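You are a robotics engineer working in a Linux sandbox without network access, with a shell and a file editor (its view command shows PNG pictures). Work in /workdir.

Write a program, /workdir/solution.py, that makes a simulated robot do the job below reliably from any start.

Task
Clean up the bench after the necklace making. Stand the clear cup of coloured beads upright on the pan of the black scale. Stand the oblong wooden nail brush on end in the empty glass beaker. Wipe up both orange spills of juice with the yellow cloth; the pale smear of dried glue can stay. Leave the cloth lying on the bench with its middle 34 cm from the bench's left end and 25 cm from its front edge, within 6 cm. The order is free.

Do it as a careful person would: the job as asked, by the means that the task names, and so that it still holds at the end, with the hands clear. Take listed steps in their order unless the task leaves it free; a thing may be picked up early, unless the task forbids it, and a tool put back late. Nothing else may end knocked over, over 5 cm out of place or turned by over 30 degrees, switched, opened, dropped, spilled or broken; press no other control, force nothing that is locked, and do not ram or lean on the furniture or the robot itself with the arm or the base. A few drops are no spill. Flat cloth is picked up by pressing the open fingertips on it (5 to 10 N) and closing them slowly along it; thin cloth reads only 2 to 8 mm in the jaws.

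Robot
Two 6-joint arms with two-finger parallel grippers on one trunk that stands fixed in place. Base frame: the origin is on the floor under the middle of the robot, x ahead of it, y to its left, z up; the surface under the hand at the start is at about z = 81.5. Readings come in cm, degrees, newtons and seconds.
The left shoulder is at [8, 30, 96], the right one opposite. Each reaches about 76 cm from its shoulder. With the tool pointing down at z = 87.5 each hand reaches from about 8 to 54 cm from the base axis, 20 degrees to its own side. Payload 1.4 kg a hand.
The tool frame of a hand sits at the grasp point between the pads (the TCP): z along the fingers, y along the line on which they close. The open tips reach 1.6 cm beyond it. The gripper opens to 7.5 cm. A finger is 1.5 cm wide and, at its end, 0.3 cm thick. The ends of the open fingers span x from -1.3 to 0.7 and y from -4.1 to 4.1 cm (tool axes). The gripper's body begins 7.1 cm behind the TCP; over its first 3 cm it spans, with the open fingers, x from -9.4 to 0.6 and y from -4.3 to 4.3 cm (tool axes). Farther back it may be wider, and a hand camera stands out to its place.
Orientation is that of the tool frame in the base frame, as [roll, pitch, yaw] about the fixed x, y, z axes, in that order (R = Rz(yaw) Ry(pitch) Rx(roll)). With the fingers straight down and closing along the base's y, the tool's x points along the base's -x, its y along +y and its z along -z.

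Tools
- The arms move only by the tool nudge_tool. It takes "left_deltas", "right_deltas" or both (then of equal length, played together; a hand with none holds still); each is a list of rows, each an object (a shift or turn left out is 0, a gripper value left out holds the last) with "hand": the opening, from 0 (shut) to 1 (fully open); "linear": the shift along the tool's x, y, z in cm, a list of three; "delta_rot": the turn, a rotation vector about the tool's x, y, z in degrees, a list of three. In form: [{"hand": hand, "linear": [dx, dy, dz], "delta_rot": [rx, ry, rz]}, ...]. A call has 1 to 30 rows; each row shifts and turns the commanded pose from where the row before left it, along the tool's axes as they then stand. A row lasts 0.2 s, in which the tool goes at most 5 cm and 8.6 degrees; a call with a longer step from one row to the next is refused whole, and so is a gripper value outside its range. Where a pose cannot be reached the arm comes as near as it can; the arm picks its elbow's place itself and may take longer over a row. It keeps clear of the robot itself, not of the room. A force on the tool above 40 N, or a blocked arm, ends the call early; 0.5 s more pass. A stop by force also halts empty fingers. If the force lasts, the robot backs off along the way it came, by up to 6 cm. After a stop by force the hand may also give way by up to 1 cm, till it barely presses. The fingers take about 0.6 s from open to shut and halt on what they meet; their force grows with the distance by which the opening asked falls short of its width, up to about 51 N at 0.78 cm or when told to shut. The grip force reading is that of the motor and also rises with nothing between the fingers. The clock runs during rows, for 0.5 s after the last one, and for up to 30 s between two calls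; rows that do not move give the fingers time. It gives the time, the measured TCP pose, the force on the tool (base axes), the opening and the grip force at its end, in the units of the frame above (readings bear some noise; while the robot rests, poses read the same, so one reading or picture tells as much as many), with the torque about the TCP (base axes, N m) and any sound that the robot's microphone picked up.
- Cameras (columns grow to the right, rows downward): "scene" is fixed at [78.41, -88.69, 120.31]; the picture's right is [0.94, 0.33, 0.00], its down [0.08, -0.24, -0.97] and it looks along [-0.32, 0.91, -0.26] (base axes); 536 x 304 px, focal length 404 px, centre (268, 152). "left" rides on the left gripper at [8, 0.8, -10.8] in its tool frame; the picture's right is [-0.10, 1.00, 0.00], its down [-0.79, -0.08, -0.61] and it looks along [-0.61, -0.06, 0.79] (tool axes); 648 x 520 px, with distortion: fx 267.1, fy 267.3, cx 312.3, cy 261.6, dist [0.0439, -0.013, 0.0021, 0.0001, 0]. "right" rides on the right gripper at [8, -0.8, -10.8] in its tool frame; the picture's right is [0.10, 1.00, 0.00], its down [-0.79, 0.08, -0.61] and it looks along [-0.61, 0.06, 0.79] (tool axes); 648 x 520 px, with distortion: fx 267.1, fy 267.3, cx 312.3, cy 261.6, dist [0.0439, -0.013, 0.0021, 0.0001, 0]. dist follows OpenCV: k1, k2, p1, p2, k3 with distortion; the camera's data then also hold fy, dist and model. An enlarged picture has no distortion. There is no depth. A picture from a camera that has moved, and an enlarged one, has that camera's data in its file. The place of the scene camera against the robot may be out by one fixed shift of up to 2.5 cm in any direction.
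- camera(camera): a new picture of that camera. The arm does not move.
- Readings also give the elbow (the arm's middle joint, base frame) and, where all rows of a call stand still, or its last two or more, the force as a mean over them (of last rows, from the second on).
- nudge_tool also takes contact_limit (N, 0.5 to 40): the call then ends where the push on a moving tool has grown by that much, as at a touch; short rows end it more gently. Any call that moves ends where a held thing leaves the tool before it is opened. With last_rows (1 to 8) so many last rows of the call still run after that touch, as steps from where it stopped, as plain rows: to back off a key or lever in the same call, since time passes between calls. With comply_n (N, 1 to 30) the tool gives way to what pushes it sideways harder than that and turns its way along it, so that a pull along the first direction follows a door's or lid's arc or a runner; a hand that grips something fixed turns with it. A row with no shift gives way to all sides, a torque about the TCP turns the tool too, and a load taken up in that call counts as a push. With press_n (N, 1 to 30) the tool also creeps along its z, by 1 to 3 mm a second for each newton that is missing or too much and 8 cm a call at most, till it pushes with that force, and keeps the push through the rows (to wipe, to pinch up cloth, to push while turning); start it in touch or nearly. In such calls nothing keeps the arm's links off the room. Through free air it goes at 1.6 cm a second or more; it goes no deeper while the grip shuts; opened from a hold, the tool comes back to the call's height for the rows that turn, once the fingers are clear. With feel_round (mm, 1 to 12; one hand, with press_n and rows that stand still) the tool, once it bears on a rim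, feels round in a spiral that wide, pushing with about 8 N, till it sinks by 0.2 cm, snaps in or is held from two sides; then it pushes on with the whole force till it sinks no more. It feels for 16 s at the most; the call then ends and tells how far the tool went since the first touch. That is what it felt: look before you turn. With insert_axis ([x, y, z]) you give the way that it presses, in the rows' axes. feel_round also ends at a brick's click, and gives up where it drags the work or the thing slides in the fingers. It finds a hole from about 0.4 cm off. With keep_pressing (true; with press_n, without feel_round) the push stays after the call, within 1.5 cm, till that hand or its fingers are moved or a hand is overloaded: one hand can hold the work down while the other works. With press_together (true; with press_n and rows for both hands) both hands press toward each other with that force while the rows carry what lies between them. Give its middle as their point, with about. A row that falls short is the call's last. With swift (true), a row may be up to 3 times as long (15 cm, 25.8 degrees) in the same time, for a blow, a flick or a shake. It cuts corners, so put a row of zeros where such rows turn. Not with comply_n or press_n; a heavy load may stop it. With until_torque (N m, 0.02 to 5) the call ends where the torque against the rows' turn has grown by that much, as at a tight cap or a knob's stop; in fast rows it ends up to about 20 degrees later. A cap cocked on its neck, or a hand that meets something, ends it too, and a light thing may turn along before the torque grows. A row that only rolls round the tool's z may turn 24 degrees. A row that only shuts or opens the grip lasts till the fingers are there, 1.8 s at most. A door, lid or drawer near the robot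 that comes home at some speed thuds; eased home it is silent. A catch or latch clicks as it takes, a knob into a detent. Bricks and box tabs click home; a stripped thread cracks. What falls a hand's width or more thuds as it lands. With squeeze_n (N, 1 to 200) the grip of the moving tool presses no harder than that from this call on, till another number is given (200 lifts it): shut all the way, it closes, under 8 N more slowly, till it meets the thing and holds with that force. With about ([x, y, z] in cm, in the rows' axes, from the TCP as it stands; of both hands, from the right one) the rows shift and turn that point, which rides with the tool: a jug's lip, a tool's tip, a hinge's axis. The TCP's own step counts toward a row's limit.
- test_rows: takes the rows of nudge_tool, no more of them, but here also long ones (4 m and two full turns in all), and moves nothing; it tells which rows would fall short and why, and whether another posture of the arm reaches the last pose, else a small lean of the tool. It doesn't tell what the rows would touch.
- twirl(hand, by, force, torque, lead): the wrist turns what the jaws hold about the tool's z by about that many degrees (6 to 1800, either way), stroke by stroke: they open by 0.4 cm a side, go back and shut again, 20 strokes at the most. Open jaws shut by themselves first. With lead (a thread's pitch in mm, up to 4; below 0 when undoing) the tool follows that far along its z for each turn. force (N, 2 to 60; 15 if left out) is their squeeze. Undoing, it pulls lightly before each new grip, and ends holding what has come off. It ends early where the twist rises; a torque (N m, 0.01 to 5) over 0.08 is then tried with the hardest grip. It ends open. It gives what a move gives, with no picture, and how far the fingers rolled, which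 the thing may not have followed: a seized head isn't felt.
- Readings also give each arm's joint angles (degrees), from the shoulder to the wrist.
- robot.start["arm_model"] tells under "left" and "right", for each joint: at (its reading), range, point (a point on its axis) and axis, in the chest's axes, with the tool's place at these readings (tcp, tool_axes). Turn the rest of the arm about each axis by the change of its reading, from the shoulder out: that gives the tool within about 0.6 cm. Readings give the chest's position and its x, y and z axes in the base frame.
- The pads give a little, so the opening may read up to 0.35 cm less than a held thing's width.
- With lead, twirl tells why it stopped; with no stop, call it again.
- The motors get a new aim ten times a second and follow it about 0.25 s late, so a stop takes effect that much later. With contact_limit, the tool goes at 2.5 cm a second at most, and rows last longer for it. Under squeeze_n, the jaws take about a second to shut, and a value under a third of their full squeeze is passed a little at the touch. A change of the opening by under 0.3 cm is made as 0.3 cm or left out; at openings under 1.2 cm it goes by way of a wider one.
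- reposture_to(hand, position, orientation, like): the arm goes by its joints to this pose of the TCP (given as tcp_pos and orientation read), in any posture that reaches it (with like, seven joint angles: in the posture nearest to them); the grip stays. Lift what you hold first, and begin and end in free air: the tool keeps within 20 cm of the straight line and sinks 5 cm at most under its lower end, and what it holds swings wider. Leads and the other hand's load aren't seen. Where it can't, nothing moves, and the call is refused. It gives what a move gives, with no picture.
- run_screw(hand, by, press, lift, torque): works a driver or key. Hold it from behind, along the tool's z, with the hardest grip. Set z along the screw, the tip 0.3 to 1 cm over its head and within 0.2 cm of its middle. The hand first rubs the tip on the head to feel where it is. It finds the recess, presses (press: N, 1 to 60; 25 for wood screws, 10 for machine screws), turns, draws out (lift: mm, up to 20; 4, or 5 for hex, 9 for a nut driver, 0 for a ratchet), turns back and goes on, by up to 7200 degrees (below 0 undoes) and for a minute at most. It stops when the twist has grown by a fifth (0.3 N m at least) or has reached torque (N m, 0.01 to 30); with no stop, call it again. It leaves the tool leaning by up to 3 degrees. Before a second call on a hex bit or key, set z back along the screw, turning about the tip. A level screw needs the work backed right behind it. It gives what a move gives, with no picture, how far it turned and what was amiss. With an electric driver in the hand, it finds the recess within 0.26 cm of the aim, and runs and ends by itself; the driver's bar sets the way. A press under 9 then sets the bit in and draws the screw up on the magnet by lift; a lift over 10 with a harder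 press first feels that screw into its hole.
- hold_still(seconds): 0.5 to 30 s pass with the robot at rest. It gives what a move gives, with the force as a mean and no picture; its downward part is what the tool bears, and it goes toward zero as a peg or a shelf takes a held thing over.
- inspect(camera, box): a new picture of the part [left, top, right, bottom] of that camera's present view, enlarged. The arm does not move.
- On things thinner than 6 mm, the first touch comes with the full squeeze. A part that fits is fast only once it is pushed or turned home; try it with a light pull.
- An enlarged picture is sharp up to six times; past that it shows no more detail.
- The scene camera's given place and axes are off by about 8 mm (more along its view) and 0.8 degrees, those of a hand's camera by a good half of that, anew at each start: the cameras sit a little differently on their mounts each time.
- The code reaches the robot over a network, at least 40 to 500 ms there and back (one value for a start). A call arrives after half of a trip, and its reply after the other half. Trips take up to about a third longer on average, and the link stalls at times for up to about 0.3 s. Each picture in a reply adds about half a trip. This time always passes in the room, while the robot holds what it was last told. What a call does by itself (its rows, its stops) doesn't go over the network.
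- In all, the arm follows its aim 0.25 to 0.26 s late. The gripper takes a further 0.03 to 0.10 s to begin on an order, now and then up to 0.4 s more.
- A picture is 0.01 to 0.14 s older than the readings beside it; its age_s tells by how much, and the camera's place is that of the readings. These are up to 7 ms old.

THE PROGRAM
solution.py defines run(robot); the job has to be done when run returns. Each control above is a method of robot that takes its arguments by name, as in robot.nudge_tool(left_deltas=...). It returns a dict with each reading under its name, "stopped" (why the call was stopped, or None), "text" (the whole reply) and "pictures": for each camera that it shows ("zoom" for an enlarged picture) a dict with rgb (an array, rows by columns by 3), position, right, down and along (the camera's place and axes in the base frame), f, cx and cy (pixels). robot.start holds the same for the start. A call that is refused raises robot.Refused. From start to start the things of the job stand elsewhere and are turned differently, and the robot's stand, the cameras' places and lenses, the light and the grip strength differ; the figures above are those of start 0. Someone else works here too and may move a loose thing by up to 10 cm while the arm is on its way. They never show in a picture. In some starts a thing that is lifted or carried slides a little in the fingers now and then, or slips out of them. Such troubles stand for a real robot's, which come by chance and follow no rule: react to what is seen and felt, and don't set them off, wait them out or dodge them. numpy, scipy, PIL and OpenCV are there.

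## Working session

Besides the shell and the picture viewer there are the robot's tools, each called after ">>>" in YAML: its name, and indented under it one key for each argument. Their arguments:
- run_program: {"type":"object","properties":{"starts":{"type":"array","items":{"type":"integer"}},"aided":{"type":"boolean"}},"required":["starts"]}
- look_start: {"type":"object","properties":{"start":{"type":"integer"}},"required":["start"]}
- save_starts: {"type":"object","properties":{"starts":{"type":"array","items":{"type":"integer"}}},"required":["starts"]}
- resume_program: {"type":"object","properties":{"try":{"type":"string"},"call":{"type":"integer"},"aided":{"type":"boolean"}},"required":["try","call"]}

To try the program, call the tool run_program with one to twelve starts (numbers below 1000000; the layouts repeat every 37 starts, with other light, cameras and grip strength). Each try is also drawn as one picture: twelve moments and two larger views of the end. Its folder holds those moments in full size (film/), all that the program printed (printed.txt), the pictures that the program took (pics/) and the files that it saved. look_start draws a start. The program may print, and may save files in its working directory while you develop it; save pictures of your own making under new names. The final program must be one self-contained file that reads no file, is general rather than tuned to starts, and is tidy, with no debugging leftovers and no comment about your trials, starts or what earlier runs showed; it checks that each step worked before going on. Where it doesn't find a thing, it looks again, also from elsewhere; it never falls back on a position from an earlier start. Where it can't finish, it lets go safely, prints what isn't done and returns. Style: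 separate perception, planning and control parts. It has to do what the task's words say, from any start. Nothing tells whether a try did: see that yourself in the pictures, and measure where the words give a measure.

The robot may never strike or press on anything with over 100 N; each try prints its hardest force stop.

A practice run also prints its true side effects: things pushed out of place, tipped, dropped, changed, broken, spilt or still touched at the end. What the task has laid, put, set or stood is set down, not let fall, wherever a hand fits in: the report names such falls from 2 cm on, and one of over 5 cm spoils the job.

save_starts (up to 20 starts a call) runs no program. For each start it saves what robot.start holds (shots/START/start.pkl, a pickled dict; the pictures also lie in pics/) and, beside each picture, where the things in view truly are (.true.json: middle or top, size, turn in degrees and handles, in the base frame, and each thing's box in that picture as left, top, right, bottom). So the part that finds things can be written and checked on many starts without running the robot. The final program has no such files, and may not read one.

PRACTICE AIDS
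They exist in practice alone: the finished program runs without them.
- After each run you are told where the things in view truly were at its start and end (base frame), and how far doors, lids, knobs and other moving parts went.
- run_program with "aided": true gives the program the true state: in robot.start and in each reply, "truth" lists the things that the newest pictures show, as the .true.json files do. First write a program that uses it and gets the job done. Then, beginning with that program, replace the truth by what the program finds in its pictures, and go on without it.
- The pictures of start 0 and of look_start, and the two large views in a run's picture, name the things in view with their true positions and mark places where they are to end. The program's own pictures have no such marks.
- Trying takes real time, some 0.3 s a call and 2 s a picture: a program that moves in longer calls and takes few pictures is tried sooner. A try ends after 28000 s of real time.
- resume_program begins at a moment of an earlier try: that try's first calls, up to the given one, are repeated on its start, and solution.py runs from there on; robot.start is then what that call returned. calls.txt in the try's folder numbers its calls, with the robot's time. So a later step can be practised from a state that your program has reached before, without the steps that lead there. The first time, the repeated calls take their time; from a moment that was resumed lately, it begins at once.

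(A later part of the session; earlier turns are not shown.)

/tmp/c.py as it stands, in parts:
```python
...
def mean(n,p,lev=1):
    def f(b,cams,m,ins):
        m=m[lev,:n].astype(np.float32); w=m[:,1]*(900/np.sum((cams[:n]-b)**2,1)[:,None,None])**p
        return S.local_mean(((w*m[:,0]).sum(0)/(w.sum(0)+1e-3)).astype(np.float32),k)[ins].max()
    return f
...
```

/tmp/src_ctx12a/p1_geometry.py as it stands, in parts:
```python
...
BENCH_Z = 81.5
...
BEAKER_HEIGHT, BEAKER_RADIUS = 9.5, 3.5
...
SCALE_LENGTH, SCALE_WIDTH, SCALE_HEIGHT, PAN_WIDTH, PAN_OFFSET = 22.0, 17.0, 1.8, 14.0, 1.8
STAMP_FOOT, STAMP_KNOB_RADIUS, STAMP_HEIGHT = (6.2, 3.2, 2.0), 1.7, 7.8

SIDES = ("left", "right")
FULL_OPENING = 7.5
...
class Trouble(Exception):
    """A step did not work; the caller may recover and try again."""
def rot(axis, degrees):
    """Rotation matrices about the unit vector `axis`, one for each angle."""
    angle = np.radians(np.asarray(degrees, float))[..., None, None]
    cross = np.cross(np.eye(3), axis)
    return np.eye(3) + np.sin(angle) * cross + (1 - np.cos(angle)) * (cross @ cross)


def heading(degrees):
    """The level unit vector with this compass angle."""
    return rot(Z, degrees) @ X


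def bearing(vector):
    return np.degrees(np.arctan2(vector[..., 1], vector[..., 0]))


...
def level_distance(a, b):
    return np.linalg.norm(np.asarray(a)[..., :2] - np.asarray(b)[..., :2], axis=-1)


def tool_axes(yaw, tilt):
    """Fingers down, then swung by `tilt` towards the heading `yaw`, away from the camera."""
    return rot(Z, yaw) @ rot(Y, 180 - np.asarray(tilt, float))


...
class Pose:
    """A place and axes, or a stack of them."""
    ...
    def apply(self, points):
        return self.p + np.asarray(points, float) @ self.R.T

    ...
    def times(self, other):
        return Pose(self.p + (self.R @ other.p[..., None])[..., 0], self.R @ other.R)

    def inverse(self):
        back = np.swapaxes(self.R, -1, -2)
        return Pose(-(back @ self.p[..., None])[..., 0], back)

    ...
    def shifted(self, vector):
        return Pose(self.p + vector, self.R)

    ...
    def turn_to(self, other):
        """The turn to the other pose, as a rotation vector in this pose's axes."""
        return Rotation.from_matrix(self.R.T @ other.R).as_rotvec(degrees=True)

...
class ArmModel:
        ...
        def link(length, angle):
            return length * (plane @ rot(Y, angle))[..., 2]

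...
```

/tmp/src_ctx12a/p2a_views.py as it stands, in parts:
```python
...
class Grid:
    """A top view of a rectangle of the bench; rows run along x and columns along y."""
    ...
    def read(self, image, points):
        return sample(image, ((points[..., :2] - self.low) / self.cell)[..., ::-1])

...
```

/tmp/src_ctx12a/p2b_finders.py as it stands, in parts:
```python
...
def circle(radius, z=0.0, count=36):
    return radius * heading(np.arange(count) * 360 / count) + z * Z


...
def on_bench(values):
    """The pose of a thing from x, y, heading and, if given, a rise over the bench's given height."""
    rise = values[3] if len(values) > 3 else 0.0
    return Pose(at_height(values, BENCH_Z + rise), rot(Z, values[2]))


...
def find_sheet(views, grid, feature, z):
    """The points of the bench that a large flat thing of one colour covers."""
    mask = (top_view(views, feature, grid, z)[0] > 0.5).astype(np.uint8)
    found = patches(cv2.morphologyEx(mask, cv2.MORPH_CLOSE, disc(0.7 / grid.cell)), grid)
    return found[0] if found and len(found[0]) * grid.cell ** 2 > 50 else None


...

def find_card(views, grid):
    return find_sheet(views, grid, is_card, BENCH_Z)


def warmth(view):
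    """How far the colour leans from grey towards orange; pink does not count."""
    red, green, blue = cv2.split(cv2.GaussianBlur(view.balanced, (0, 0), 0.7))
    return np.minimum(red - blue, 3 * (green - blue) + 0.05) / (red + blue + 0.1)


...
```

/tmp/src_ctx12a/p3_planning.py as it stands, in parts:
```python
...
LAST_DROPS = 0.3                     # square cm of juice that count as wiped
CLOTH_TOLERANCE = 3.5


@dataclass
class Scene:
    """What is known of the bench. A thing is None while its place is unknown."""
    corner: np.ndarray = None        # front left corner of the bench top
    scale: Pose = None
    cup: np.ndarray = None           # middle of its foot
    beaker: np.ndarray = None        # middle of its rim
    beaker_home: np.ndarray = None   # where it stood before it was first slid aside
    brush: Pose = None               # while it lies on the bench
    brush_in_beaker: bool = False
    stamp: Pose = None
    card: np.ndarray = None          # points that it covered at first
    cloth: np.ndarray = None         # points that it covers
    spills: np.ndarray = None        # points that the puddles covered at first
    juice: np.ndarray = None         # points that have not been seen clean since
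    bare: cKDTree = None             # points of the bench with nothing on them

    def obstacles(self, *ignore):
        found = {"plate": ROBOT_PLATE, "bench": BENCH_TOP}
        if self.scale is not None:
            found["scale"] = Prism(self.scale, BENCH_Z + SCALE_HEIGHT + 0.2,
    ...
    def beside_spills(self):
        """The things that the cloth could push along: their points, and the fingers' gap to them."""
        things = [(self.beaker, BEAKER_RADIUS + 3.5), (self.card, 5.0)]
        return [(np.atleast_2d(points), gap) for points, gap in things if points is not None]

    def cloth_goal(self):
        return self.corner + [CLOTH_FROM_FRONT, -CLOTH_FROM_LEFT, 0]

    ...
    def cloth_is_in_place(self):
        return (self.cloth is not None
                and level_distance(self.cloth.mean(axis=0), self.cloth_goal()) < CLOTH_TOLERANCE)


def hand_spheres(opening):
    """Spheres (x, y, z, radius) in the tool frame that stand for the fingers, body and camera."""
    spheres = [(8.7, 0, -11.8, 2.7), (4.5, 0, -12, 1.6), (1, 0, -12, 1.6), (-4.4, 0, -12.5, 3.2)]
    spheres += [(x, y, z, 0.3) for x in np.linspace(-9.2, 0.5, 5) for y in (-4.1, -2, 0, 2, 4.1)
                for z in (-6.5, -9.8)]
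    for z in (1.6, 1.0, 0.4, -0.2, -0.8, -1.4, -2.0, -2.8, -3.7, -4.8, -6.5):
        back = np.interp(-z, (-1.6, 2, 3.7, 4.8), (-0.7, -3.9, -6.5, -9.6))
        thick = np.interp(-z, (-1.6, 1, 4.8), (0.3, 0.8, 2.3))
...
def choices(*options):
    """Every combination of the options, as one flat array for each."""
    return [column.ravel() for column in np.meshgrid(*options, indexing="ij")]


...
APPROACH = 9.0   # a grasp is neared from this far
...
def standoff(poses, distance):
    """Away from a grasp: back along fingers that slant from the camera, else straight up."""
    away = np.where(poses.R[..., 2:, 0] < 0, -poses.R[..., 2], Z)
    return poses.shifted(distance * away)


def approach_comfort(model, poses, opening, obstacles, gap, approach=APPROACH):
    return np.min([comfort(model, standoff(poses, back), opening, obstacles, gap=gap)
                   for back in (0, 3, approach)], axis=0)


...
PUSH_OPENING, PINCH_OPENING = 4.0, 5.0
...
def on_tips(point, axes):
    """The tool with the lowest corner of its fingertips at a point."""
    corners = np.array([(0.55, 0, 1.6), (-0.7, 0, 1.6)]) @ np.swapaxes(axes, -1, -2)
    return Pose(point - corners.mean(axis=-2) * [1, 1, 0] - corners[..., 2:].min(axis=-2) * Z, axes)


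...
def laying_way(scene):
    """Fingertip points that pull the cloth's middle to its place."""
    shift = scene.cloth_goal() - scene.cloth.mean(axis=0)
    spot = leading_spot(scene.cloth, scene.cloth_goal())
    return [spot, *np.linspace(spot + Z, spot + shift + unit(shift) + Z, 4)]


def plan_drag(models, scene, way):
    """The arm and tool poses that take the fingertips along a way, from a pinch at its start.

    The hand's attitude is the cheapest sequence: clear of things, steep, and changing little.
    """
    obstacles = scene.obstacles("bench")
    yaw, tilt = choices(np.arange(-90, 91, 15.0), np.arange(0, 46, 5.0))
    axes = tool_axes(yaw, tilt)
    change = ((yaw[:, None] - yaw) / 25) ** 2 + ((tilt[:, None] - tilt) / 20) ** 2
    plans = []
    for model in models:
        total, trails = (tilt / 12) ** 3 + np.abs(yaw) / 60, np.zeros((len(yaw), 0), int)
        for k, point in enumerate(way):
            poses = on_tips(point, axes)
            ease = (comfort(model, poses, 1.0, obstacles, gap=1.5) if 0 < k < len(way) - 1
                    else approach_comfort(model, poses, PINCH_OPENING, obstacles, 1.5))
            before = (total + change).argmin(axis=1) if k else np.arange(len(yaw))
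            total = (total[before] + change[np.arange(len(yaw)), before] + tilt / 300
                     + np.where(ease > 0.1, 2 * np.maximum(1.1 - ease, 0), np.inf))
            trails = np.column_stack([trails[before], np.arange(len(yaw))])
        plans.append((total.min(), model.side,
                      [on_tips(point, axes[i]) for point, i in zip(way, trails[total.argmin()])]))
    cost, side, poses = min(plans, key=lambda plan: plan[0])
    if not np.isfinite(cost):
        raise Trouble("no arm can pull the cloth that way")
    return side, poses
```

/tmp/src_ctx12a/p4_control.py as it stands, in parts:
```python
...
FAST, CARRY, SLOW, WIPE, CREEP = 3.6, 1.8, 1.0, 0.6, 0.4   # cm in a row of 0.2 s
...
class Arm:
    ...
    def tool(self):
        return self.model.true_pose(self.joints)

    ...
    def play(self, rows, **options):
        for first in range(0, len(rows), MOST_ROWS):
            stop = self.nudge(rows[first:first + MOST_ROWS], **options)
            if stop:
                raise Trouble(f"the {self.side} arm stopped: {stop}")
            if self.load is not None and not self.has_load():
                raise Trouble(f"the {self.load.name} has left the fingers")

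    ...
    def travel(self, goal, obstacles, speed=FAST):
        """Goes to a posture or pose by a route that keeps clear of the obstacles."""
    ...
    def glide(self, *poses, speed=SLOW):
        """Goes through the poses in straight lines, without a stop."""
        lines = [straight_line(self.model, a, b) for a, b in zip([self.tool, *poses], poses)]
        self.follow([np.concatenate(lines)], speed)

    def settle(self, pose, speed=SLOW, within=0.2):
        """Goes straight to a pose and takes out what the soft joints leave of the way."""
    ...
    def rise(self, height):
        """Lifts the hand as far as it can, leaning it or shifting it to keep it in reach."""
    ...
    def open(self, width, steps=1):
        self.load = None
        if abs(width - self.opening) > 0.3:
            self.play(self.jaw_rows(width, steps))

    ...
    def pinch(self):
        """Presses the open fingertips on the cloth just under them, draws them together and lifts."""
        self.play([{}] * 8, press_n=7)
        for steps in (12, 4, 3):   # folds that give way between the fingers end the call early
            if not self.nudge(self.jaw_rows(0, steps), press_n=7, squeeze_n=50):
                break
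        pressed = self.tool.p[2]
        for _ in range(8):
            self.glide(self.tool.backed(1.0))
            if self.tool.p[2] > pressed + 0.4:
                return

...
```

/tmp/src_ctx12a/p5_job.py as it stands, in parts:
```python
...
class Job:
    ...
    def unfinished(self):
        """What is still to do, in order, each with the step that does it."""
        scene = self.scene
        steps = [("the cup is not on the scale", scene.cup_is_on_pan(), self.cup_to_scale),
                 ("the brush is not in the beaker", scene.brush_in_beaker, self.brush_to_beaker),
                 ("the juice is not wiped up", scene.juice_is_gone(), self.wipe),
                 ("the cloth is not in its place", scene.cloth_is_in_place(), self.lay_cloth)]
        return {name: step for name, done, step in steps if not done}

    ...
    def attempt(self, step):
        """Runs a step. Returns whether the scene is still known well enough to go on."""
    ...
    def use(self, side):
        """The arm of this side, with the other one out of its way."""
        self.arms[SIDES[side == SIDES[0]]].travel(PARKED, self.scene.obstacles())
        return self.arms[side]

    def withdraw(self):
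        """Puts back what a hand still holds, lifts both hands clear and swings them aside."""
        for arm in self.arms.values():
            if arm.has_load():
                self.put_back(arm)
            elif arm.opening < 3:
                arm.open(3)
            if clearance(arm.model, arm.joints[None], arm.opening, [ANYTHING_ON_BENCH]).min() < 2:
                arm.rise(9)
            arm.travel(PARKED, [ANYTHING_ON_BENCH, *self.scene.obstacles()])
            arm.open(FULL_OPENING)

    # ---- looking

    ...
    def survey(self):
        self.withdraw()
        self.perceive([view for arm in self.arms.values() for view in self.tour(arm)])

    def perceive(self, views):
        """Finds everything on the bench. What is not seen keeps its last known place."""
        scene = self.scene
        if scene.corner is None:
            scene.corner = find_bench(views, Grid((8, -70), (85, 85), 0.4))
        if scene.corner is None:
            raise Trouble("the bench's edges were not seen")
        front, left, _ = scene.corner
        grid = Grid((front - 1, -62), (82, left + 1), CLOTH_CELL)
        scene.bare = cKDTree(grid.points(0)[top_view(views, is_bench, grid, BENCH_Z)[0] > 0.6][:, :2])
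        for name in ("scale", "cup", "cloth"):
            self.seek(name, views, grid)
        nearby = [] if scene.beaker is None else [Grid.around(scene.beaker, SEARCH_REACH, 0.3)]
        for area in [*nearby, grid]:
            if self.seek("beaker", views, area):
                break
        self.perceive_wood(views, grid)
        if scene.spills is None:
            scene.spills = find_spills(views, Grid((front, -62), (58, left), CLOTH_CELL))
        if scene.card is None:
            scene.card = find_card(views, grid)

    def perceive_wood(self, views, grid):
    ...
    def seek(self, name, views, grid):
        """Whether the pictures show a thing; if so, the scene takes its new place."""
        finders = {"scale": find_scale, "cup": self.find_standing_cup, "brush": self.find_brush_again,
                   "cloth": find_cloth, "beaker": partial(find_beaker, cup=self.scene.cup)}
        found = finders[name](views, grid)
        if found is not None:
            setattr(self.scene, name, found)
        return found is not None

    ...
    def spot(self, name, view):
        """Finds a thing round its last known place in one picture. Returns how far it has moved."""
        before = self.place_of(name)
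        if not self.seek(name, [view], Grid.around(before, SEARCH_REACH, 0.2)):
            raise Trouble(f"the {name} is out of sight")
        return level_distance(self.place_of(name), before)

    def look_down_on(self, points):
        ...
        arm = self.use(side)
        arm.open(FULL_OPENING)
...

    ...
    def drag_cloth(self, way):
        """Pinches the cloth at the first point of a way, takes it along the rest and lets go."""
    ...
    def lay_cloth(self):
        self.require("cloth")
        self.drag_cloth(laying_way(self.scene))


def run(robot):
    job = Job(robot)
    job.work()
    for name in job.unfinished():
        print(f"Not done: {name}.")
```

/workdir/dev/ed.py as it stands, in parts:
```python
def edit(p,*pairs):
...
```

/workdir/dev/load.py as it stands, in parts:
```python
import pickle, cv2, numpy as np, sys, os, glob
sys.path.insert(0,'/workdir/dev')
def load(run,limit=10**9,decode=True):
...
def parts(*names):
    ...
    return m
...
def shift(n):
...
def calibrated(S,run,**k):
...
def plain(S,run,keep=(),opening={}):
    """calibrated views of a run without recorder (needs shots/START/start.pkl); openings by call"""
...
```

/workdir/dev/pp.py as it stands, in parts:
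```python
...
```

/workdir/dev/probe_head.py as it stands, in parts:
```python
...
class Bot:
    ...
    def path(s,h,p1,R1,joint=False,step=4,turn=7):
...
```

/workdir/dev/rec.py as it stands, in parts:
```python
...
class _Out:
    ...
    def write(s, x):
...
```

```bash
cd /workdir && grep -n "^CUP_POINTS\|^BRUSH_BODY\|^APPROACH" -A2 src/*.py | head -20; sed -n 20,32p src/p3_planning.py; sed -n 148,160p src/p3_planning.py; sed -n 223,248p src/p3_planning.py
python - <<'E'
import sys; sys.path.insert(0,'/workdir/dev')
from ed import *
edit('p1_geometry.py',("STAMP_FOOT, STAMP_KNOB_RADIUS, STAMP_HEIGHT = (6.2, 3.2, 2.0), 1.7, 7.8\n","STAMP_FOOT, STAMP_KNOB_RADIUS, STAMP_HEIGHT = (6.2, 3.2, 2.0), 1.7, 7.8\nCARD_LENGTH, CARD_WIDTH = 12.7, 7.6\n"))
edit('p2b_finders.py',('''def find_card(views, grid):
    return find_sheet(views, grid, is_card, BENCH_Z)
''','''def find_card(views, grid):
    """The pose of the job card, with x along it. None unless it shows from edge to edge."""
    points = find_sheet(views, grid, is_card, BENCH_Z)
    if points is None:
        return None
    middle, sides, turn = cv2.minAreaRect(points[:, :2].astype(np.float32))
    whole = np.abs(np.sort(sides) - [CARD_WIDTH, CARD_LENGTH]).max() < 1.5
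    return on_bench([*middle, turn + 90 * (sides[0] < sides[1])]) if whole else None
'''))
E
cat > dev/cardpose.py <<'E'
"""cardpose.py RUNPREFIX.. : card pose in the first and last survey against its true start pose"""
import sys,warnings,re; sys.path.insert(0,'/workdir/dev'); warnings.simplefilter('ignore')
from load import *
from multiprocessing import Pool
def one(run):
    S=parts(); n=int(run.split('start')[1]); sh=shift(n)
    if os.path.exists(f'/workdir/runs/{run}/rec.pkl'):
        txt=open(f'/workdir/runs/{run}/out.txt').read()
        e=[int(m[1]) for m in re.finditer(r'\[(\d+) \d+s\] survey: in beaker',txt)][-1]
        M,V=calibrated(S,run,keep=lambda i,n:e-34<i<=e); last=[v for s in V for v in [v for v in V[s] if v.call<=e][-8:]]
    else:
        if not os.path.exists(f'/workdir/shots/{n}/start.pkl'): return None
        calls=[int(l.split()[0]) for l in open(f'/workdir/runs/{run}/calls.txt') if 'camera' in l]
        M,V=plain(S,run,keep=calls[-16:]); last=[v for s in V for v in V[s][-8:]]
    g=S.Grid(np.array([19,-62])+[sh[0],0],(82,41+sh[1]),0.3); out=[]
    for vs in ([v for s in V for v in V[s][:8]],last):
        c=S.find_card(vs,g); p=S.find_sheet(vs,g,S.is_card,81.5)
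        sides=None if p is None else np.sort(cv2.minAreaRect(p[:,:2].astype(np.float32))[1]).round(1)
        out.append(f"{None if c is None else (c.p-sh-[32,27,0])[:2].round(1)} {None if c is None else round(S.bearing(c.R[:,0])%180-90)} {sides}")
    return f"{run:18s} L{n%37:<2d} {out[0]:34s} | {out[1]}"
if __name__=='__main__':
    runs=sorted(os.path.basename(r) for a in sys.argv[1:] for r in glob.glob(f'/workdir/runs/{a}*'))
    with Pool(2,maxtasksperchild=3) as p:
        for r in p.imap(one,runs):
            if r: print(r,flush=True)
E
timeout 550 python dev/cardpose.py 037 031 029 025
```

```text
src/p2b_finders.py:336:BRUSH_BODY = rounded_block(BRUSH_LENGTH, BRUSH_WIDTH, -BRUSH_HEIGHT / 2, BRUSH_HEIGHT / 2, 1.3, 0.4)
src/p2b_finders.py-337-WOOD_MIDDLE = BRUSH_WOOD.mean(axis=0)
src/p2b_finders.py-338-WOOD_CORE = WOOD_MIDDLE + (BRUSH_WOOD - WOOD_MIDDLE) * [0.8, 0.6, 0.3]
--
src/p3_planning.py:246:APPROACH = 9.0   # a grasp is neared from this far
src/p3_planning.py-247-
src/p3_planning.py-248-
--
src/p3_planning.py:273:CUP_POINTS = np.concatenate([circle(CUP_FOOT_RADIUS + CUP_TAPER * z, z, 14)
src/p3_planning.py-274-                             for z in np.linspace(0, CUP_HEIGHT, 4)])
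src/p3_planning.py-275-

        local = np.abs(self.pose.local(points)[..., :2]) - self.half
        beside = from_corner(local[..., 0], local[..., 1]) - self.radius
        return from_corner(beside, points[..., 2] - self.top)


def upright(point):
    return Pose(np.asarray(point, float), np.eye(3))


CUP_TAPER = (CUP_RIM_RADIUS - CUP_FOOT_RADIUS) / CUP_HEIGHT
ROBOT_PLATE = Prism(upright([0, 0, 0]), 88.7, half=(15.6, 45))
BENCH_TOP = Prism(upright([0, 0, 0]), BENCH_Z - 0.3, half=(100, 150))   # a touch does no harm
def comfort(model, poses, opening, obstacles, load=None, gap=1.0):
    """How well the arm takes each pose of a stack: below 0 not at all, 1 well, 1.5 at the most."""
    q = model.joints_for(poses)
    score = np.minimum((model.slack(q) - 2) / 8, 1.5)
    for part in np.array_split(np.flatnonzero(score > 0), 1 + len(q) // 400):
        room = clearance(model, q[part], opening, obstacles, load).min(axis=1)
        score[part] = np.minimum(score[part], room / gap - 0.1)
    return score


def choices(*options):
    """Every combination of the options, as one flat array for each."""
    return [column.ravel() for column in np.meshgrid(*options, indexing="ij")]
def plan_look(eyes, points, obstacles):
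    """The arm and tool pose whose camera shows most of the points, from near and steeply above.

    `eyes` holds one earlier picture from each open hand, which tells what its camera can see.
    """
    middle, plans = at_height(points.mean(axis=0), BENCH_Z), []
    for eye in eyes:
        turn, tilt, back, height = choices(np.arange(-60, 61, 20), np.arange(-12, 49, 10),
                                           (0, 5, 10, 15, 20), (22, 26, 30, 34))
        yaw = bearing(middle - eye.model.base) + turn
        axes = tool_axes(yaw, tilt)
        cameras = middle - back[:, None] * heading(yaw) + np.outer(height, Z)
        poses = Pose(cameras - axes @ eye.mount.p, axes)
        shown = eye.sees(eye.tool.apply((points - poses.p[:, None]) @ axes)).mean(axis=1)
        score = 6 * shown + 20 * height / (height ** 2 + back ** 2) - np.abs(turn) / 600
        score[comfort(eye.model, poses, FULL_OPENING, obstacles, gap=3) < 0.3] = 0
        plans.append((score.max(), eye.model.side, poses[score.argmax()]))
    score, side, pose = max(plans, key=lambda plan: plan[0])
    if score < 3:
        raise Trouble("no arm can look at that place")
    return side, pose


APPROACH = 9.0   # a grasp is neared from this far


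025_start100       L26 [ 0. -0.] 0 [ 7.5 12.9]            | [0.  0.1] 0 [ 7.5 12.6]
025_start102       L28 [0.  0.4] 0 [ 7.5 12.6]            | [0.2 0.4] 0 [ 7.8 12.6]
025_start103       L29 [ 0. -0.] 0 [ 7.5 12.9]            | [ 0.1 -0.1] 2 [ 7.9 12.8]
025_start104       L30 [0.  0.4] 0 [ 7.5 12.6]            | [-0.6  0.2] -7 [ 7.8 12.9]
025_start105       L31 [0.  0.4] 0 [ 7.5 12.6]            | [0.  0.5] 0 [ 7.5 12.9]
025_start107       L33 [0.3 0.5] 0 [ 7.5 12.9]            | [0.3 0.5] 0 [ 8.1 12.9]
025_start96        L22 [ 0. -0.] 0 [ 7.5 12.9]            | [0.2 0.2] 0 [ 7.8 12.9]
025_start97        L23 [0.  0.5] 0 [ 7.5 12.9]            | [0.  0.5] 0 [ 7.5 12.9]
025_start98        L24 [ 0.  -0.1] 0 [ 7.5 12.6]          | [ 0.  -0.1] 0 [ 7.5 12.6]
025_start99        L25 [ 0.  -0.1] 0 [ 7.5 12.9]          | [ 0.  -0.1] 0 [ 7.5 12.9]
029_start4001      L5  [0.  0.1] 0 [ 7.5 12.6]            | [0.  0.1] 0 [ 7.5 12.6]
029_start4008      L12 [ 0.  -0.2] 0 [ 7.5 12.6]          | [ 0.  -0.2] 0 [ 7.5 12.6]
029_start4012      L16 [0.  0.1] 0 [ 7.5 12.6]            | [0.  0.1] 0 [ 7.5 12.6]
029_start4023      L27 [0.  0.1] 0 [ 7.5 12.6]            | [0.  0.2] 0 [ 7.5 12.9]
029_start4029      L33 [0.  0.4] 0 [ 7.5 13.2]            | [0.  0.2] 0 [ 7.5 12.9]
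029_start5105      L36 [0.  0.1] 0 [ 7.5 12.6]            | [0.  0.1] 0 [ 7.5 12.6]
029_start5111      L5  [0.  0.4] 0 [ 7.5 12.6]            | [0.  0.4] 0 [ 7.5 13.2]
029_start5116      L10 [0.  0.2] 0 [ 7.5 12.9]            | [0.  0.2] 0 [ 7.5 12.9]
029_start5124      L18 [0.3 0.3] 0 [ 7.5 12.9]            | [0.3 0.3] 0 [ 7.5 12.9]
029_start5131      L25 [0.  0.2] 0 [ 7.5 12.9]            | [0.  0.2] 0 [ 7.5 12.9]
029_start5139      L33 [0.1 0.5] 2 [ 7.7 12.9]            | [0.1 0.4] 2 [ 7.8 12.9]
031_start4029      L33 [0.  0.4] 0 [ 7.5 13.2]            | [0.  0.5] 0 [ 7.5 12.9]
031_start5116      L10 [0.  0.2] 0 [ 7.5 12.9]            | [0.  0.2] 0 [ 7.5 12.9]
031_start5124      L18 [0.3 0.3] 0 [ 7.5 12.9]            | [0.3 0.6] 0 [ 7.5 12.9]
031_start7401      L1  [0.  0.5] 0 [ 7.5 12.9]            | [0.  0.5] 0 [ 7.5 12.9]
031_start7406      L6  [0.2 0.4] 0 [ 7.8 12.6]            | [0.2 0.5] 0 [ 7.8 12.9]
031_start7410      L10 [ 0.  -0.1] 0 [ 7.5 12.9]          | [ 0.  -0.1] 0 [ 7.5 12.9]
031_start7415      L15 [0.2 0.2] 0 [ 7.8 12.6]            | [0.2 0.3] 0 [ 7.8 12.9]
031_start7418      L18 [0.2 0. ] 0 [ 7.8 12.9]            | [0.2 0.2] 0 [ 7.8 12.6]
031_start7422      L22 [ 0.2 -0.1] 0 [ 7.8 12.9]          | [ 0.2 -0.1] 0 [ 7.8 12.9]
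031_start7423      L23 [0.2 0.5] 0 [ 7.8 12.9]            | [0.2 0.6] 0 [ 7.8 13.2]
031_start7430      L30 [0.2 0.1] 0 [ 7.8 12.6]            | [0.2 0.2] 0 [ 7.8 12.9]
031_start7433      L33 [0.3 0.4] 0 [ 7.5 12.6]            | [0.3 0.4] 2 [ 7.7 13.1]
037_start30007     L0  [0.2 0.2] 0 [ 7.8 12.9]            | [0.2 0.2] 0 [ 7.8 12.9]
037_start30008     L1  [-0.2  0.9] 0 [ 7.5 12.9]          | [-0.1  0.9] 0 [ 7.8 12.9]
037_start30009     L2  [0.2 0. ] 0 [ 7.8 12.9]            | [0.2 0. ] 0 [ 7.8 12.9]
037_start30010     L3  [0.2 0.2] 0 [ 7.8 12.6]            | [0.2 0.2] 0 [ 7.8 12.6]
037_start30011     L4  [ 0.  -0.1] 0 [ 7.5 12.9]          | [ 0.  -0.1] 0 [ 7.5 12.9]
037_start30012     L5  [0.  0.1] 0 [ 7.5 12.6]            | [0.  0.1] 0 [ 7.5 12.6]
037_start30013     L6  [0.3 0.5] 0 [ 7.5 12.9]            | [0.3 0.5] 2 [ 7.8 12.9]
037_start30014     L7  [0.  0.1] 0 [ 7.5 12.6]            | [0.  0.1] 0 [ 7.5 12.6]
037_start30015     L8  [ 0. -0.] 0 [ 7.5 12.9]            | [ 0. -0.] 0 [ 7.5 12.9]
037_start30016     L9  [0.2 0.2] 0 [ 7.8 12.9]            | [0.2 0.4] 0 [ 7.8 12.6]
037_start30017     L10 [0.3 0.5] 0 [ 7.5 12.9]            | [0.3 0.5] 0 [ 7.5 12.9]
037_start30018     L11 [0.  0.2] 0 [ 7.5 12.9]            | [0.  0.2] 0 [ 7.5 12.9]
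```

```bash
cd /workdir && python - <<'E'
import sys; sys.path.insert(0,'/workdir/dev')
from ed import *
edit('p3_planning.py',
('''CLOTH_TOLERANCE = 3.5
''','''CLOTH_TOLERANCE = 3.5
CARD_SHIFT, CARD_TURN = 3.0, 18.0    # nudged by more than this, the job card is put back
CARD_POINTS = np.array(list(product(np.linspace(-CARD_LENGTH / 2, CARD_LENGTH / 2, 43),
                                    np.linspace(-CARD_WIDTH / 2, CARD_WIDTH / 2, 26), [0.0])))
'''),
('''    card: np.ndarray = None          # points that it covered at first
''','''    card: Pose = None
    card_home: Pose = None           # where it lay at first
'''),
('''        things = [(self.beaker, BEAKER_RADIUS + 3.5), (self.card, 5.0)]
''','''        things = [(self.beaker, BEAKER_RADIUS + 3.5), (self.card and self.card.apply(CARD_POINTS), 5.0)]
'''),
('''                and level_distance(self.cloth.mean(axis=0), self.cloth_goal()) < CLOTH_TOLERANCE)
''','''                and level_distance(self.cloth.mean(axis=0), self.cloth_goal()) < CLOTH_TOLERANCE)

    def card_turn(self):
        """The turn that would square the card with the way it lay at first."""
        return (self.card.turn_to(self.card_home)[2] + 90) % 180 - 90

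    def card_is_in_place(self):
        return self.card is None or (level_distance(self.card.p, self.card_home.p) < CARD_SHIFT
                                     and abs(self.card_turn()) < CARD_TURN)
'''),
('''        raise Trouble("no arm can pull the cloth that way")
    return side, poses
''','''        raise Trouble("no arm can take its fingertips that way")
    return side, poses


def plan_card_slide(models, scene):
    """The arm and the two tool poses that take the card back to its place under the fingertips."""
    side, (start, _) = plan_drag(models, scene, [scene.card.p, scene.card_home.p])
    return side, start, on_tips(scene.card_home.p, rot(Z, scene.card_turn()) @ start.R)
'''))
edit('p4_control.py',
('''                break
        pressed = self.tool.p[2]
        for _ in range(8):
''','''                break
        self.lift_off()

    def slide(self, start, end):
        """Presses the open fingertips on a card just under them, takes it along and lifts."""
        self.play([{}] * 8, press_n=3)
        self.glide(end.times(start.inverse()).times(self.tool), speed=CREEP)
        self.lift_off()

    def lift_off(self):
        """Takes back a press, until the fingertips begin to rise."""
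        pressed = self.tool.p[2]
        for _ in range(8):
'''))
edit('p5_job.py',
('''scene.cloth_is_in_place(), self.lay_cloth)]
''','''scene.cloth_is_in_place(), self.lay_cloth),
                 ("the job card is not back in its place", scene.card_is_in_place(), self.tidy_card)]
'''),
('''for name in ("scale", "cup", "cloth"):
''','''for name in ("scale", "cup", "cloth", "card"):
'''),
('''        if scene.card is None:
            scene.card = find_card(views, grid)
''','''        scene.card_home = scene.card_home or scene.card
'''),
('''                   "cloth": find_cloth, "beaker": partial(find_beaker, cup=self.scene.cup)}
''','''                   "cloth": find_cloth, "beaker": partial(find_beaker, cup=self.scene.cup),
                   "card": find_card}
'''),
('''        self.drag_cloth(laying_way(self.scene))
''','''        self.drag_cloth(laying_way(self.scene))

    # ---- the job card

    def look_at_card(self):
        self.spot("card", self.look_down_on(self.scene.card.p + circle(9, count=12)))

    def tidy_card(self):
        """Slides the card back if the cloth has dragged it along."""
        scene = self.scene
        self.look_at_card()
        if scene.card_is_in_place():
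            return
        side, start, end = plan_card_slide(self.models, scene)
        arm = self.use(side)
        arm.open(PINCH_OPENING)
        arm.travel(standoff(start, APPROACH), scene.obstacles())
        arm.settle(standoff(start, APPROACH / 2), within=0.6)
        arm.settle(start.shifted(0.8 * Z), within=0.4)
        arm.slide(start, end)
        arm.glide(standoff(end, APPROACH))
        self.look_at_card()
'''))
E
cat > dev/t_card.py <<'E'


def run(robot):
    """practice: slide the card away, then let the job put it back"""
    job = Job(robot); job.survey(); scene = job.scene; home = scene.card_home
    rng = np.random.default_rng(int(abs(home.p).sum() * 1000 + robot.start["left_tcp_pos"][0] * 100))
    def show(tag):
        print(tag, (scene.card.p - scene.card_home.p)[:2].round(1), round(scene.card_turn()), "t", round(job.arms["left"].link.state["time"]))
    for _ in range(2):
        scene.card_home = Pose(home.p + rng.uniform(3, 5) * heading(rng.uniform(0, 360)), rot(Z, rng.uniform(-35, 35)) @ home.R)
        show("away: before"); job.attempt(job.tidy_card); show("away: after")
        scene.card_home = home
        show("back: before"); job.attempt(job.tidy_card); show("back: after")
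    job.withdraw()
E
dev/build.sh dev/t_card.py
```

```text
2197 solution.py
```

>>> run_program:
  starts: [14,1,23,3]

```text
start 14: the program ran to its end; ended at 142 s after 82 calls; force stops 0; side effects: none; picture: runs/042_start14/film.png
truly, at the start (base frame, cm): bead cup middle [42.8, -34.0, 85.8], turned 88.0 degrees; kitchen scale pan top [61.8, -33.0, 83.3], turned -90.0 degrees; nail brush middle [41.7, 22.1, 83.2], turned 10.0 degrees; lab beaker middle [31.6, -20.5, 86.2], turned 88.0 degrees; cleaning cloth middle [56.2, -4.2, 81.6], its own corners [[43.9, 8.4, 81.6], [43.5, -15.5, 81.7], [67.7, -16.2, 81.6], [68.1, 7.7, 81.6]], 100% lying open; long workbench top [56.0, -55.0, 81.5], turned -90.0 degrees; index card middle [32.0, 17.0, 81.6], turned -90.0 degrees; rubber stamp middle [53.0, 20.0, 85.4], turned -90.0 degrees; plywood offcut middle [52.0, -44.0, 81.8], turned -40.0 degrees; ink pad middle [70.0, 16.0, 82.3], turned -90.0 degrees; battery tester middle [57.0, -70.0, 82.9], turned -98.0 degrees; battery tray middle [56.0, -84.0, 82.4], turned -90.0 degrees; rechargeable battery middle [56.0, -84.2, 82.6], turned 0.0 degrees; battery charger middle [66.0, -55.0, 82.9], turned -90.0 degrees; rechargeable battery middle [56.0, -88.2, 82.6], turned 0.0 degrees; kitchen scale middle [60.0, -33.0, 82.4], turned -90.0 degrees
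truly, at the end (base frame, cm): bead cup middle [42.8, -34.0, 85.8], turned 88.0 degrees; kitchen scale pan top [61.8, -33.0, 83.3], turned -90.0 degrees; nail brush middle [42.3, 22.1, 83.2], turned 10.0 degrees; lab beaker middle [31.6, -20.5, 86.2], turned 88.0 degrees; cleaning cloth middle [56.2, -4.2, 81.6], its own corners [[43.9, 8.4, 81.6], [43.5, -15.5, 81.7], [67.7, -16.2, 81.6], [68.1, 7.7, 81.6]], 100% lying open; long workbench top [56.0, -55.0, 81.5], turned -90.0 degrees; plywood offcut middle [52.0, -44.0, 81.8], turned -40.0 degrees; kitchen scale tare button middle [51.4, -38.5, 83.4], slid to -0.0 (shut 0.0, open 0.2); index card middle [33.6, 17.4, 81.6], turned -84.0 degrees
truly, parts that move: charger switch turns from -12 (shut) to 12 (open) degrees: -12 at the start, -12 to -12 on the way, -12 at the end; kitchen scale tare button slides from 0 (shut) to 2 (open) mm: -0 at the start, -0 to -0 on the way, -0 at the end; left spring contact slides from 0 (shut) to 4 (open) mm: -0 at the start, -0 to -0 on the way, -0 at the end; right spring contact slides from 0 (shut) to 4 (open) mm: -0 at the start, -0 to -0 on the way, -0 at the end; tester spring contact slides from 0 (shut) to 4 (open) mm: -0 at the start, -0 to -0 on the way, -0 at the end; test key slides from 0 (shut) to 2 (open) mm: -0 at the start, -0 to -0 on the way, -0 at the end; tools drawer slides from 0 (shut) to 350 (open) mm: 0 at the start, 0 to 0 on the way, 0 at the end
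away: before [ 2.7 -2. ] -33 t 49
away: after [ 2.3 -0.4] -32 t 85
back: before [-0.3  1.6] 2 t 85
back: after [-0.6  1.8] 0 t 87
away: before [-5.4  1.9] 15 t 87
away: after [-1.7  0.5] 4 t 112
back: before [3.  0.4] -11 t 112
back: after [1.5 0.4] -6 t 139

start 1: the program ran to its end; ended at 122 s after 72 calls; force stops 0; side effects: none; picture: runs/042_start1/film.png
truly, at the start (base frame, cm): bead cup middle [40.9, 15.2, 85.8], turned -125.0 degrees; kitchen scale pan top [61.8, 7.0, 83.3], turned -90.0 degrees; nail brush middle [45.9, 55.5, 83.2], turned 55.0 degrees; lab beaker middle [24.6, 16.5, 86.2], turned -31.0 degrees; cleaning cloth middle [56.2, 35.8, 81.6], its own corners [[43.9, 48.4, 81.6], [43.5, 24.5, 81.7], [67.7, 23.8, 81.6], [68.1, 47.7, 81.6]], 100% lying open; long workbench top [56.0, -15.0, 81.5], turned -90.0 degrees; tester spring contact middle [52.1, -29.3, 84.1], slid to -0.0 (shut 0.0, open 0.4); battery tester middle [57.0, -30.0, 82.9], turned -98.0 degrees; rechargeable battery middle [56.0, -44.2, 82.6], turned 0.0 degrees; battery tray middle [56.0, -44.0, 82.4], turned -90.0 degrees; rechargeable battery middle [56.0, -48.2, 82.6], turned 0.0 degrees; left spring contact middle [61.1, -13.2, 84.1], slid to -0.0 (shut 0.0, open 0.4); index card middle [32.0, 57.0, 81.6], turned -90.0 degrees; plywood offcut middle [52.0, -4.0, 81.8], turned -40.0 degrees; battery charger middle [66.0, -15.0, 82.9], turned -90.0 degrees; failed print middle [61.0, -53.0, 82.3], turned -90.0 degrees
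truly, at the end (base frame, cm): bead cup middle [40.9, 15.2, 85.8], turned -125.0 degrees; kitchen scale pan top [61.8, 7.0, 83.3], turned -90.0 degrees; nail brush middle [45.9, 55.5, 83.2], turned 55.0 degrees; lab beaker middle [24.6, 16.5, 86.2], turned -31.0 degrees; cleaning cloth middle [56.2, 35.8, 81.6], its own corners [[43.9, 48.4, 81.6], [43.5, 24.5, 81.7], [67.7, 23.8, 81.6], [68.1, 47.7, 81.6]], 100% lying open; long workbench top [56.0, -15.0, 81.5], turned -90.0 degrees; index card middle [34.7, 56.8, 81.6], turned -86.0 degrees; cross screwdriver middle [50.0, -63.0, 83.0], turned -84.0 degrees; rubber stamp middle [53.0, 60.0, 85.4], turned -90.0 degrees; battery tray middle [56.0, -44.0, 82.4], turned -90.0 degrees; tester spring contact middle [52.1, -29.3, 84.1], slid to -0.0 (shut 0.0, open 0.4); failed print middle [61.0, -53.0, 82.3], turned -90.0 degrees
truly, parts that move: tester spring contact slides from 0 (shut) to 4 (open) mm: -0 at the start, -0 to -0 on the way, -0 at the end; left spring contact slides from 0 (shut) to 4 (open) mm: -0 at the start, -0 to -0 on the way, -0 at the end; kitchen scale tare button slides from 0 (shut) to 2 (open) mm: -0 at the start, -0 to -0 on the way, -0 at the end; test key slides from 0 (shut) to 2 (open) mm: -0 at the start, -0 to -0 on the way, -0 at the end; right spring contact slides from 0 (shut) to 4 (open) mm: -0 at the start, -0 to -0 on the way, -0 at the end; tools drawer slides from 0 (shut) to 350 (open) mm: 0 at the start, 0 to 0 on the way, 0 at the end
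away: before [3.  0.4] -6 t 54
away: after [1.3 0.5] -3 t 90
back: before [-1.7  0.1] 3 t 90
back: after [-1.7  0.1] 3 t 92
away: before [-5.5 -0.1] 13 t 92
away: after [-1.2 -0.2] 7 t 116
back: before [2.6 0. ] -4 t 116
back: after [ 2.7 -0.2] -3 t 117

start 23: the program ran to its end; ended at 173 s after 99 calls; force stops 0; side effects: none; picture: runs/042_start23/film.png
truly, at the start (base frame, cm): bead cup middle [41.1, 1.8, 85.8], turned -106.0 degrees; kitchen scale pan top [66.8, 2.0, 83.3], turned -90.0 degrees; nail brush middle [45.2, 51.7, 83.2], turned 53.0 degrees; lab beaker middle [30.7, 15.0, 86.2], turned 98.0 degrees; cleaning cloth middle [61.2, 30.8, 81.6], its own corners [[48.9, 43.4, 81.6], [48.5, 19.5, 81.7], [72.7, 18.8, 81.6], [73.1, 42.7, 81.6]], 100% lying open; index card middle [37.0, 52.0, 81.6], turned -90.0 degrees; battery tester middle [62.0, -35.0, 82.9], turned -98.0 degrees; plywood offcut middle [57.0, -9.0, 81.8], turned -40.0 degrees; battery tray middle [61.0, -49.0, 82.4], turned -90.0 degrees; rubber stamp middle [58.0, 55.0, 85.4], turned -90.0 degrees; kitchen scale tare button middle [56.4, -3.5, 83.4], slid to -0.0 (shut 0.0, open 0.2); rechargeable battery middle [61.0, -53.2, 82.6], turned 0.0 degrees; tools drawer middle [41.2, 33.0, 55.4], slid to 0.0 (shut 0.0, open 35.0); battery charger middle [71.0, -20.0, 82.9], turned -90.0 degrees; kitchen scale middle [65.0, 2.0, 82.4], turned -90.0 degrees; failed print middle [66.0, -58.0, 82.3], turned -90.0 degrees
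truly, at the end (base frame, cm): bead cup middle [41.1, 1.8, 85.8], turned -106.0 degrees; kitchen scale pan top [66.8, 2.0, 83.3], turned -90.0 degrees; nail brush middle [46.2, 51.9, 83.2], turned 61.0 degrees; lab beaker middle [30.7, 15.0, 86.2], turned 98.0 degrees; cleaning cloth middle [61.2, 30.8, 81.6], its own corners [[48.9, 43.4, 81.6], [48.5, 19.5, 81.7], [72.7, 18.8, 81.6], [73.1, 42.7, 81.6]], 100% lying open; long workbench top [61.0, -20.0, 81.5], turned -90.0 degrees; index card middle [37.6, 52.7, 81.6], turned -93.0 degrees; rubber stamp middle [58.0, 55.0, 85.4], turned -90.0 degrees; cross screwdriver middle [55.0, -68.0, 83.0], turned -84.0 degrees; rechargeable battery middle [61.0, -49.2, 82.6], turned 0.0 degrees; rechargeable battery middle [61.0, -53.2, 82.6], turned 0.0 degrees; battery tray middle [61.0, -49.0, 82.4], turned -90.0 degrees
truly, parts that move: kitchen scale tare button slides from 0 (shut) to 2 (open) mm: -0 at the start, -0 to -0 on the way, -0 at the end; tools drawer slides from 0 (shut) to 350 (open) mm: 0 at the start, 0 to 0 on the way, 0 at the end; tester spring contact slides from 0 (shut) to 4 (open) mm: -0 at the start, -0 to -0 on the way, -0 at the end; test key slides from 0 (shut) to 2 (open) mm: -0 at the start, -0 to -0 on the way, -0 at the end; right spring contact slides from 0 (shut) to 4 (open) mm: -0 at the start, -0 to -0 on the way, -0 at the end; left spring contact slides from 0 (shut) to 4 (open) mm: -0 at the start, -0 to -0 on the way, -0 at the end; charger switch turns from -12 (shut) to 12 (open) degrees: -12 at the start, -12 to -12 on the way, -12 at the end
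away: before [-3.5 -3.3] 1 t 50
away: after [-0.7 -0.5] 8 t 88
back: before [2.8 2.8] 8 t 88
back: after [1.1 0.8] 6 t 116
away: before [ 0.8 -3.1] 1 t 116
away: after [ 0.6 -0.7] 0 t 143
back: before [0.9 3.1] 5 t 143
back: after [0.5 0.9] 3 t 170

start 3: the program ran to its end; ended at 147 s after 84 calls; force stops 0; side effects: none; picture: runs/042_start3/film.png
truly, at the start (base frame, cm): bead cup middle [42.7, -33.3, 85.8], turned 67.0 degrees; kitchen scale pan top [61.8, -33.0, 83.3], turned -90.0 degrees; nail brush middle [42.8, 16.0, 83.2], turned -56.0 degrees; lab beaker middle [28.6, -25.8, 86.2], turned 59.0 degrees; cleaning cloth middle [56.2, -4.2, 81.6], its own corners [[43.9, 8.4, 81.6], [43.5, -15.5, 81.7], [67.7, -16.2, 81.6], [68.1, 7.7, 81.6]], 100% lying open; long workbench top [56.0, -55.0, 81.5], turned -90.0 degrees; kitchen scale tare button middle [51.4, -38.5, 83.4], slid to -0.0 (shut 0.0, open 0.2); kitchen scale middle [60.0, -33.0, 82.4], turned -90.0 degrees; plywood offcut middle [52.0, -44.0, 81.8], turned -40.0 degrees; index card middle [32.0, 17.0, 81.6], turned -90.0 degrees; rubber stamp middle [53.0, 20.0, 85.4], turned -90.0 degrees; plywood offcut middle [73.0, -22.0, 81.8], turned -110.0 degrees; left spring contact middle [61.1, -53.2, 84.1], slid to -0.0 (shut 0.0, open 0.4); right spring contact middle [61.1, -56.8, 84.1], slid to -0.0 (shut 0.0, open 0.4); battery charger middle [66.0, -55.0, 82.9], turned -90.0 degrees; ink pad middle [70.0, 16.0, 82.3], turned -90.0 degrees
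truly, at the end (base frame, cm): bead cup middle [42.7, -33.3, 85.8], turned 67.0 degrees; kitchen scale pan top [61.8, -33.0, 83.3], turned -90.0 degrees; nail brush middle [42.9, 16.0, 83.2], turned -57.0 degrees; lab beaker middle [28.6, -25.8, 86.2], turned 59.0 degrees; cleaning cloth middle [56.2, -4.2, 81.6], its own corners [[43.9, 8.4, 81.6], [43.5, -15.5, 81.7], [67.7, -16.2, 81.6], [68.1, 7.7, 81.6]], 100% lying open; long workbench top [56.0, -55.0, 81.5], turned -90.0 degrees; plywood offcut middle [52.0, -44.0, 81.8], turned -40.0 degrees; kitchen scale tare button middle [51.4, -38.5, 83.4], slid to -0.0 (shut 0.0, open 0.2); index card middle [33.7, 17.3, 81.6], turned -94.0 degrees; battery tester middle [57.0, -70.0, 82.9], turned -98.0 degrees
truly, parts that move: kitchen scale tare button slides from 0 (shut) to 2 (open) mm: -0 at the start, -0 to -0 on the way, -0 at the end; left spring contact slides from 0 (shut) to 4 (open) mm: -0 at the start, -0 to -0 on the way, -0 at the end; right spring contact slides from 0 (shut) to 4 (open) mm: -0 at the start, -0 to -0 on the way, -0 at the end; charger switch turns from -12 (shut) to 12 (open) degrees: -12 at the start, -12 to -12 on the way, -12 at the end; tester spring contact slides from 0 (shut) to 4 (open) mm: -0 at the start, -0 to -0 on the way, -0 at the end; test key slides from 0 (shut) to 2 (open) mm: -0 at the start, -0 to -0 on the way, -0 at the end; tools drawer slides from 0 (shut) to 350 (open) mm: 0 at the start, 0 to 0 on the way, 0 at the end
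away: before [-4.5  0.5] -30 t 54
away: after [-2.3  0.1] -23 t 90
back: before [ 2.2 -0.3] 7 t 90
back: after [ 2.4 -0.4] 7 t 92
away: before [-2.1 -2.5] -2 t 92
away: after [-0.6 -0.6] -1 t 117
back: before [3.9 1.5] 8 t 117
back: after [1.7 0.3] 4 t 143
```

```bash
cd /workdir && for r in 042_start14 042_start3; do grep camera runs/$r/calls.txt | tail -8 | cut -d' ' -f1 | tr '\n' ','; echo; done; a=$(grep camera runs/042_start14/calls.txt | tail -8 | head -2| cut -d' ' -f1 | paste -sd,); b=$(grep camera runs/042_start3/calls.txt | sed -n 17,18p | cut -d' ' -f1 | paste -sd,); a=$(grep camera runs/042_start14/calls.txt | sed -n 17,18p | cut -d' ' -f1 | paste -sd,); python dev/pp.py 2 0.8 042_start14:$a 042_start3:$b
```

```text
37,40,52,54,55,67,69,81,
37,40,52,54,55,68,70,83,
```

View /workdir/view/a.png

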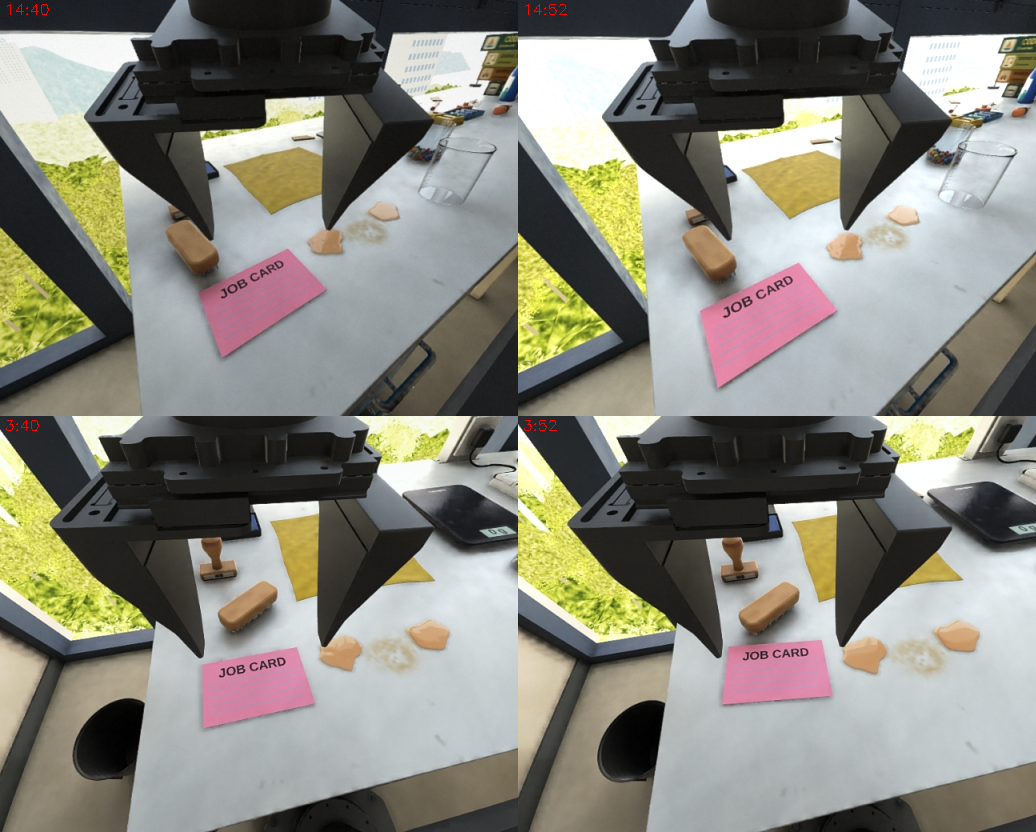

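```bash
cd /workdir && python - <<'E'
import sys; sys.path.insert(0,'/workdir/dev')
from ed import *
p='/workdir/src/p3_planning.py'; s=open(p).read(); i=s.index('def plan_card_slide')
s=s[:i]+'''def plan_card_slide(models, scene):
    """The arm and two tool poses that take the card home, with the fingertips spread along it."""
    yaw, tilt = choices((-90, 90), np.arange(-10, 31, 5.0))
    axes = scene.card.R @ tool_axes(yaw, tilt)
    starts = on_tips(scene.card.p, axes)
    ends = on_tips(scene.card_home.p, rot(Z, scene.card_turn()) @ axes)
    ease = np.array([[approach_comfort(model, poses, FULL_OPENING, scene.obstacles("bench"), 1.5)
                      for poses in (starts, ends)] for model in models]).min(axis=1)
    if ease.max() < 0.1:
        raise Trouble("no arm can slide the card")
    costs = np.where(ease < 0.1, np.inf, np.abs(tilt) / 10 - ease)
    arm, best = np.unravel_index(costs.argmin(), costs.shape)
    return models[arm].side, starts[best], ends[best]
'''
s=s.replace("no arm can take its fingertips that way","no arm can pull the cloth that way")
open(p,'w').write(s)
edit('p5_job.py',('''        arm.open(PINCH_OPENING)
        arm.travel(standoff(start, APPROACH), scene.obstacles())
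''','''        arm.open(FULL_OPENING)
        arm.travel(standoff(start, APPROACH), scene.obstacles())
'''))
edit('p4_control.py',("self.play([{}] * 8, press_n=3)","self.play([{}] * 8, press_n=5)"))
E
cat > dev/t_card.py <<'E'


def run(robot):
    """practice: slide the card away, then let the job put it back"""
    job = Job(robot); job.survey(); scene = job.scene; home = scene.card_home
    rng = np.random.default_rng(int(abs(home.p).sum() * 1000 + robot.start["left_tcp_pos"][0] * 100))
    def show():
        return f"{(scene.card.p - scene.card_home.p)[:2].round(1)} {round(scene.card_turn())}"
    for k in range(3):
        scene.card_home = Pose(home.p + (1.5 + 1.5 * k) * heading(rng.uniform(110, 200)), rot(Z, rng.choice((-1, 1)) * rng.uniform(22, 33)) @ home.R)
        a = show(); job.attempt(job.tidy_card); b = show()
        scene.card_home = home
        c = show(); job.attempt(job.tidy_card); print(a, "->", b, "| back", c, "->", show())
    job.withdraw()
E
dev/build.sh dev/t_card.py
```

```text
2206 solution.py
```

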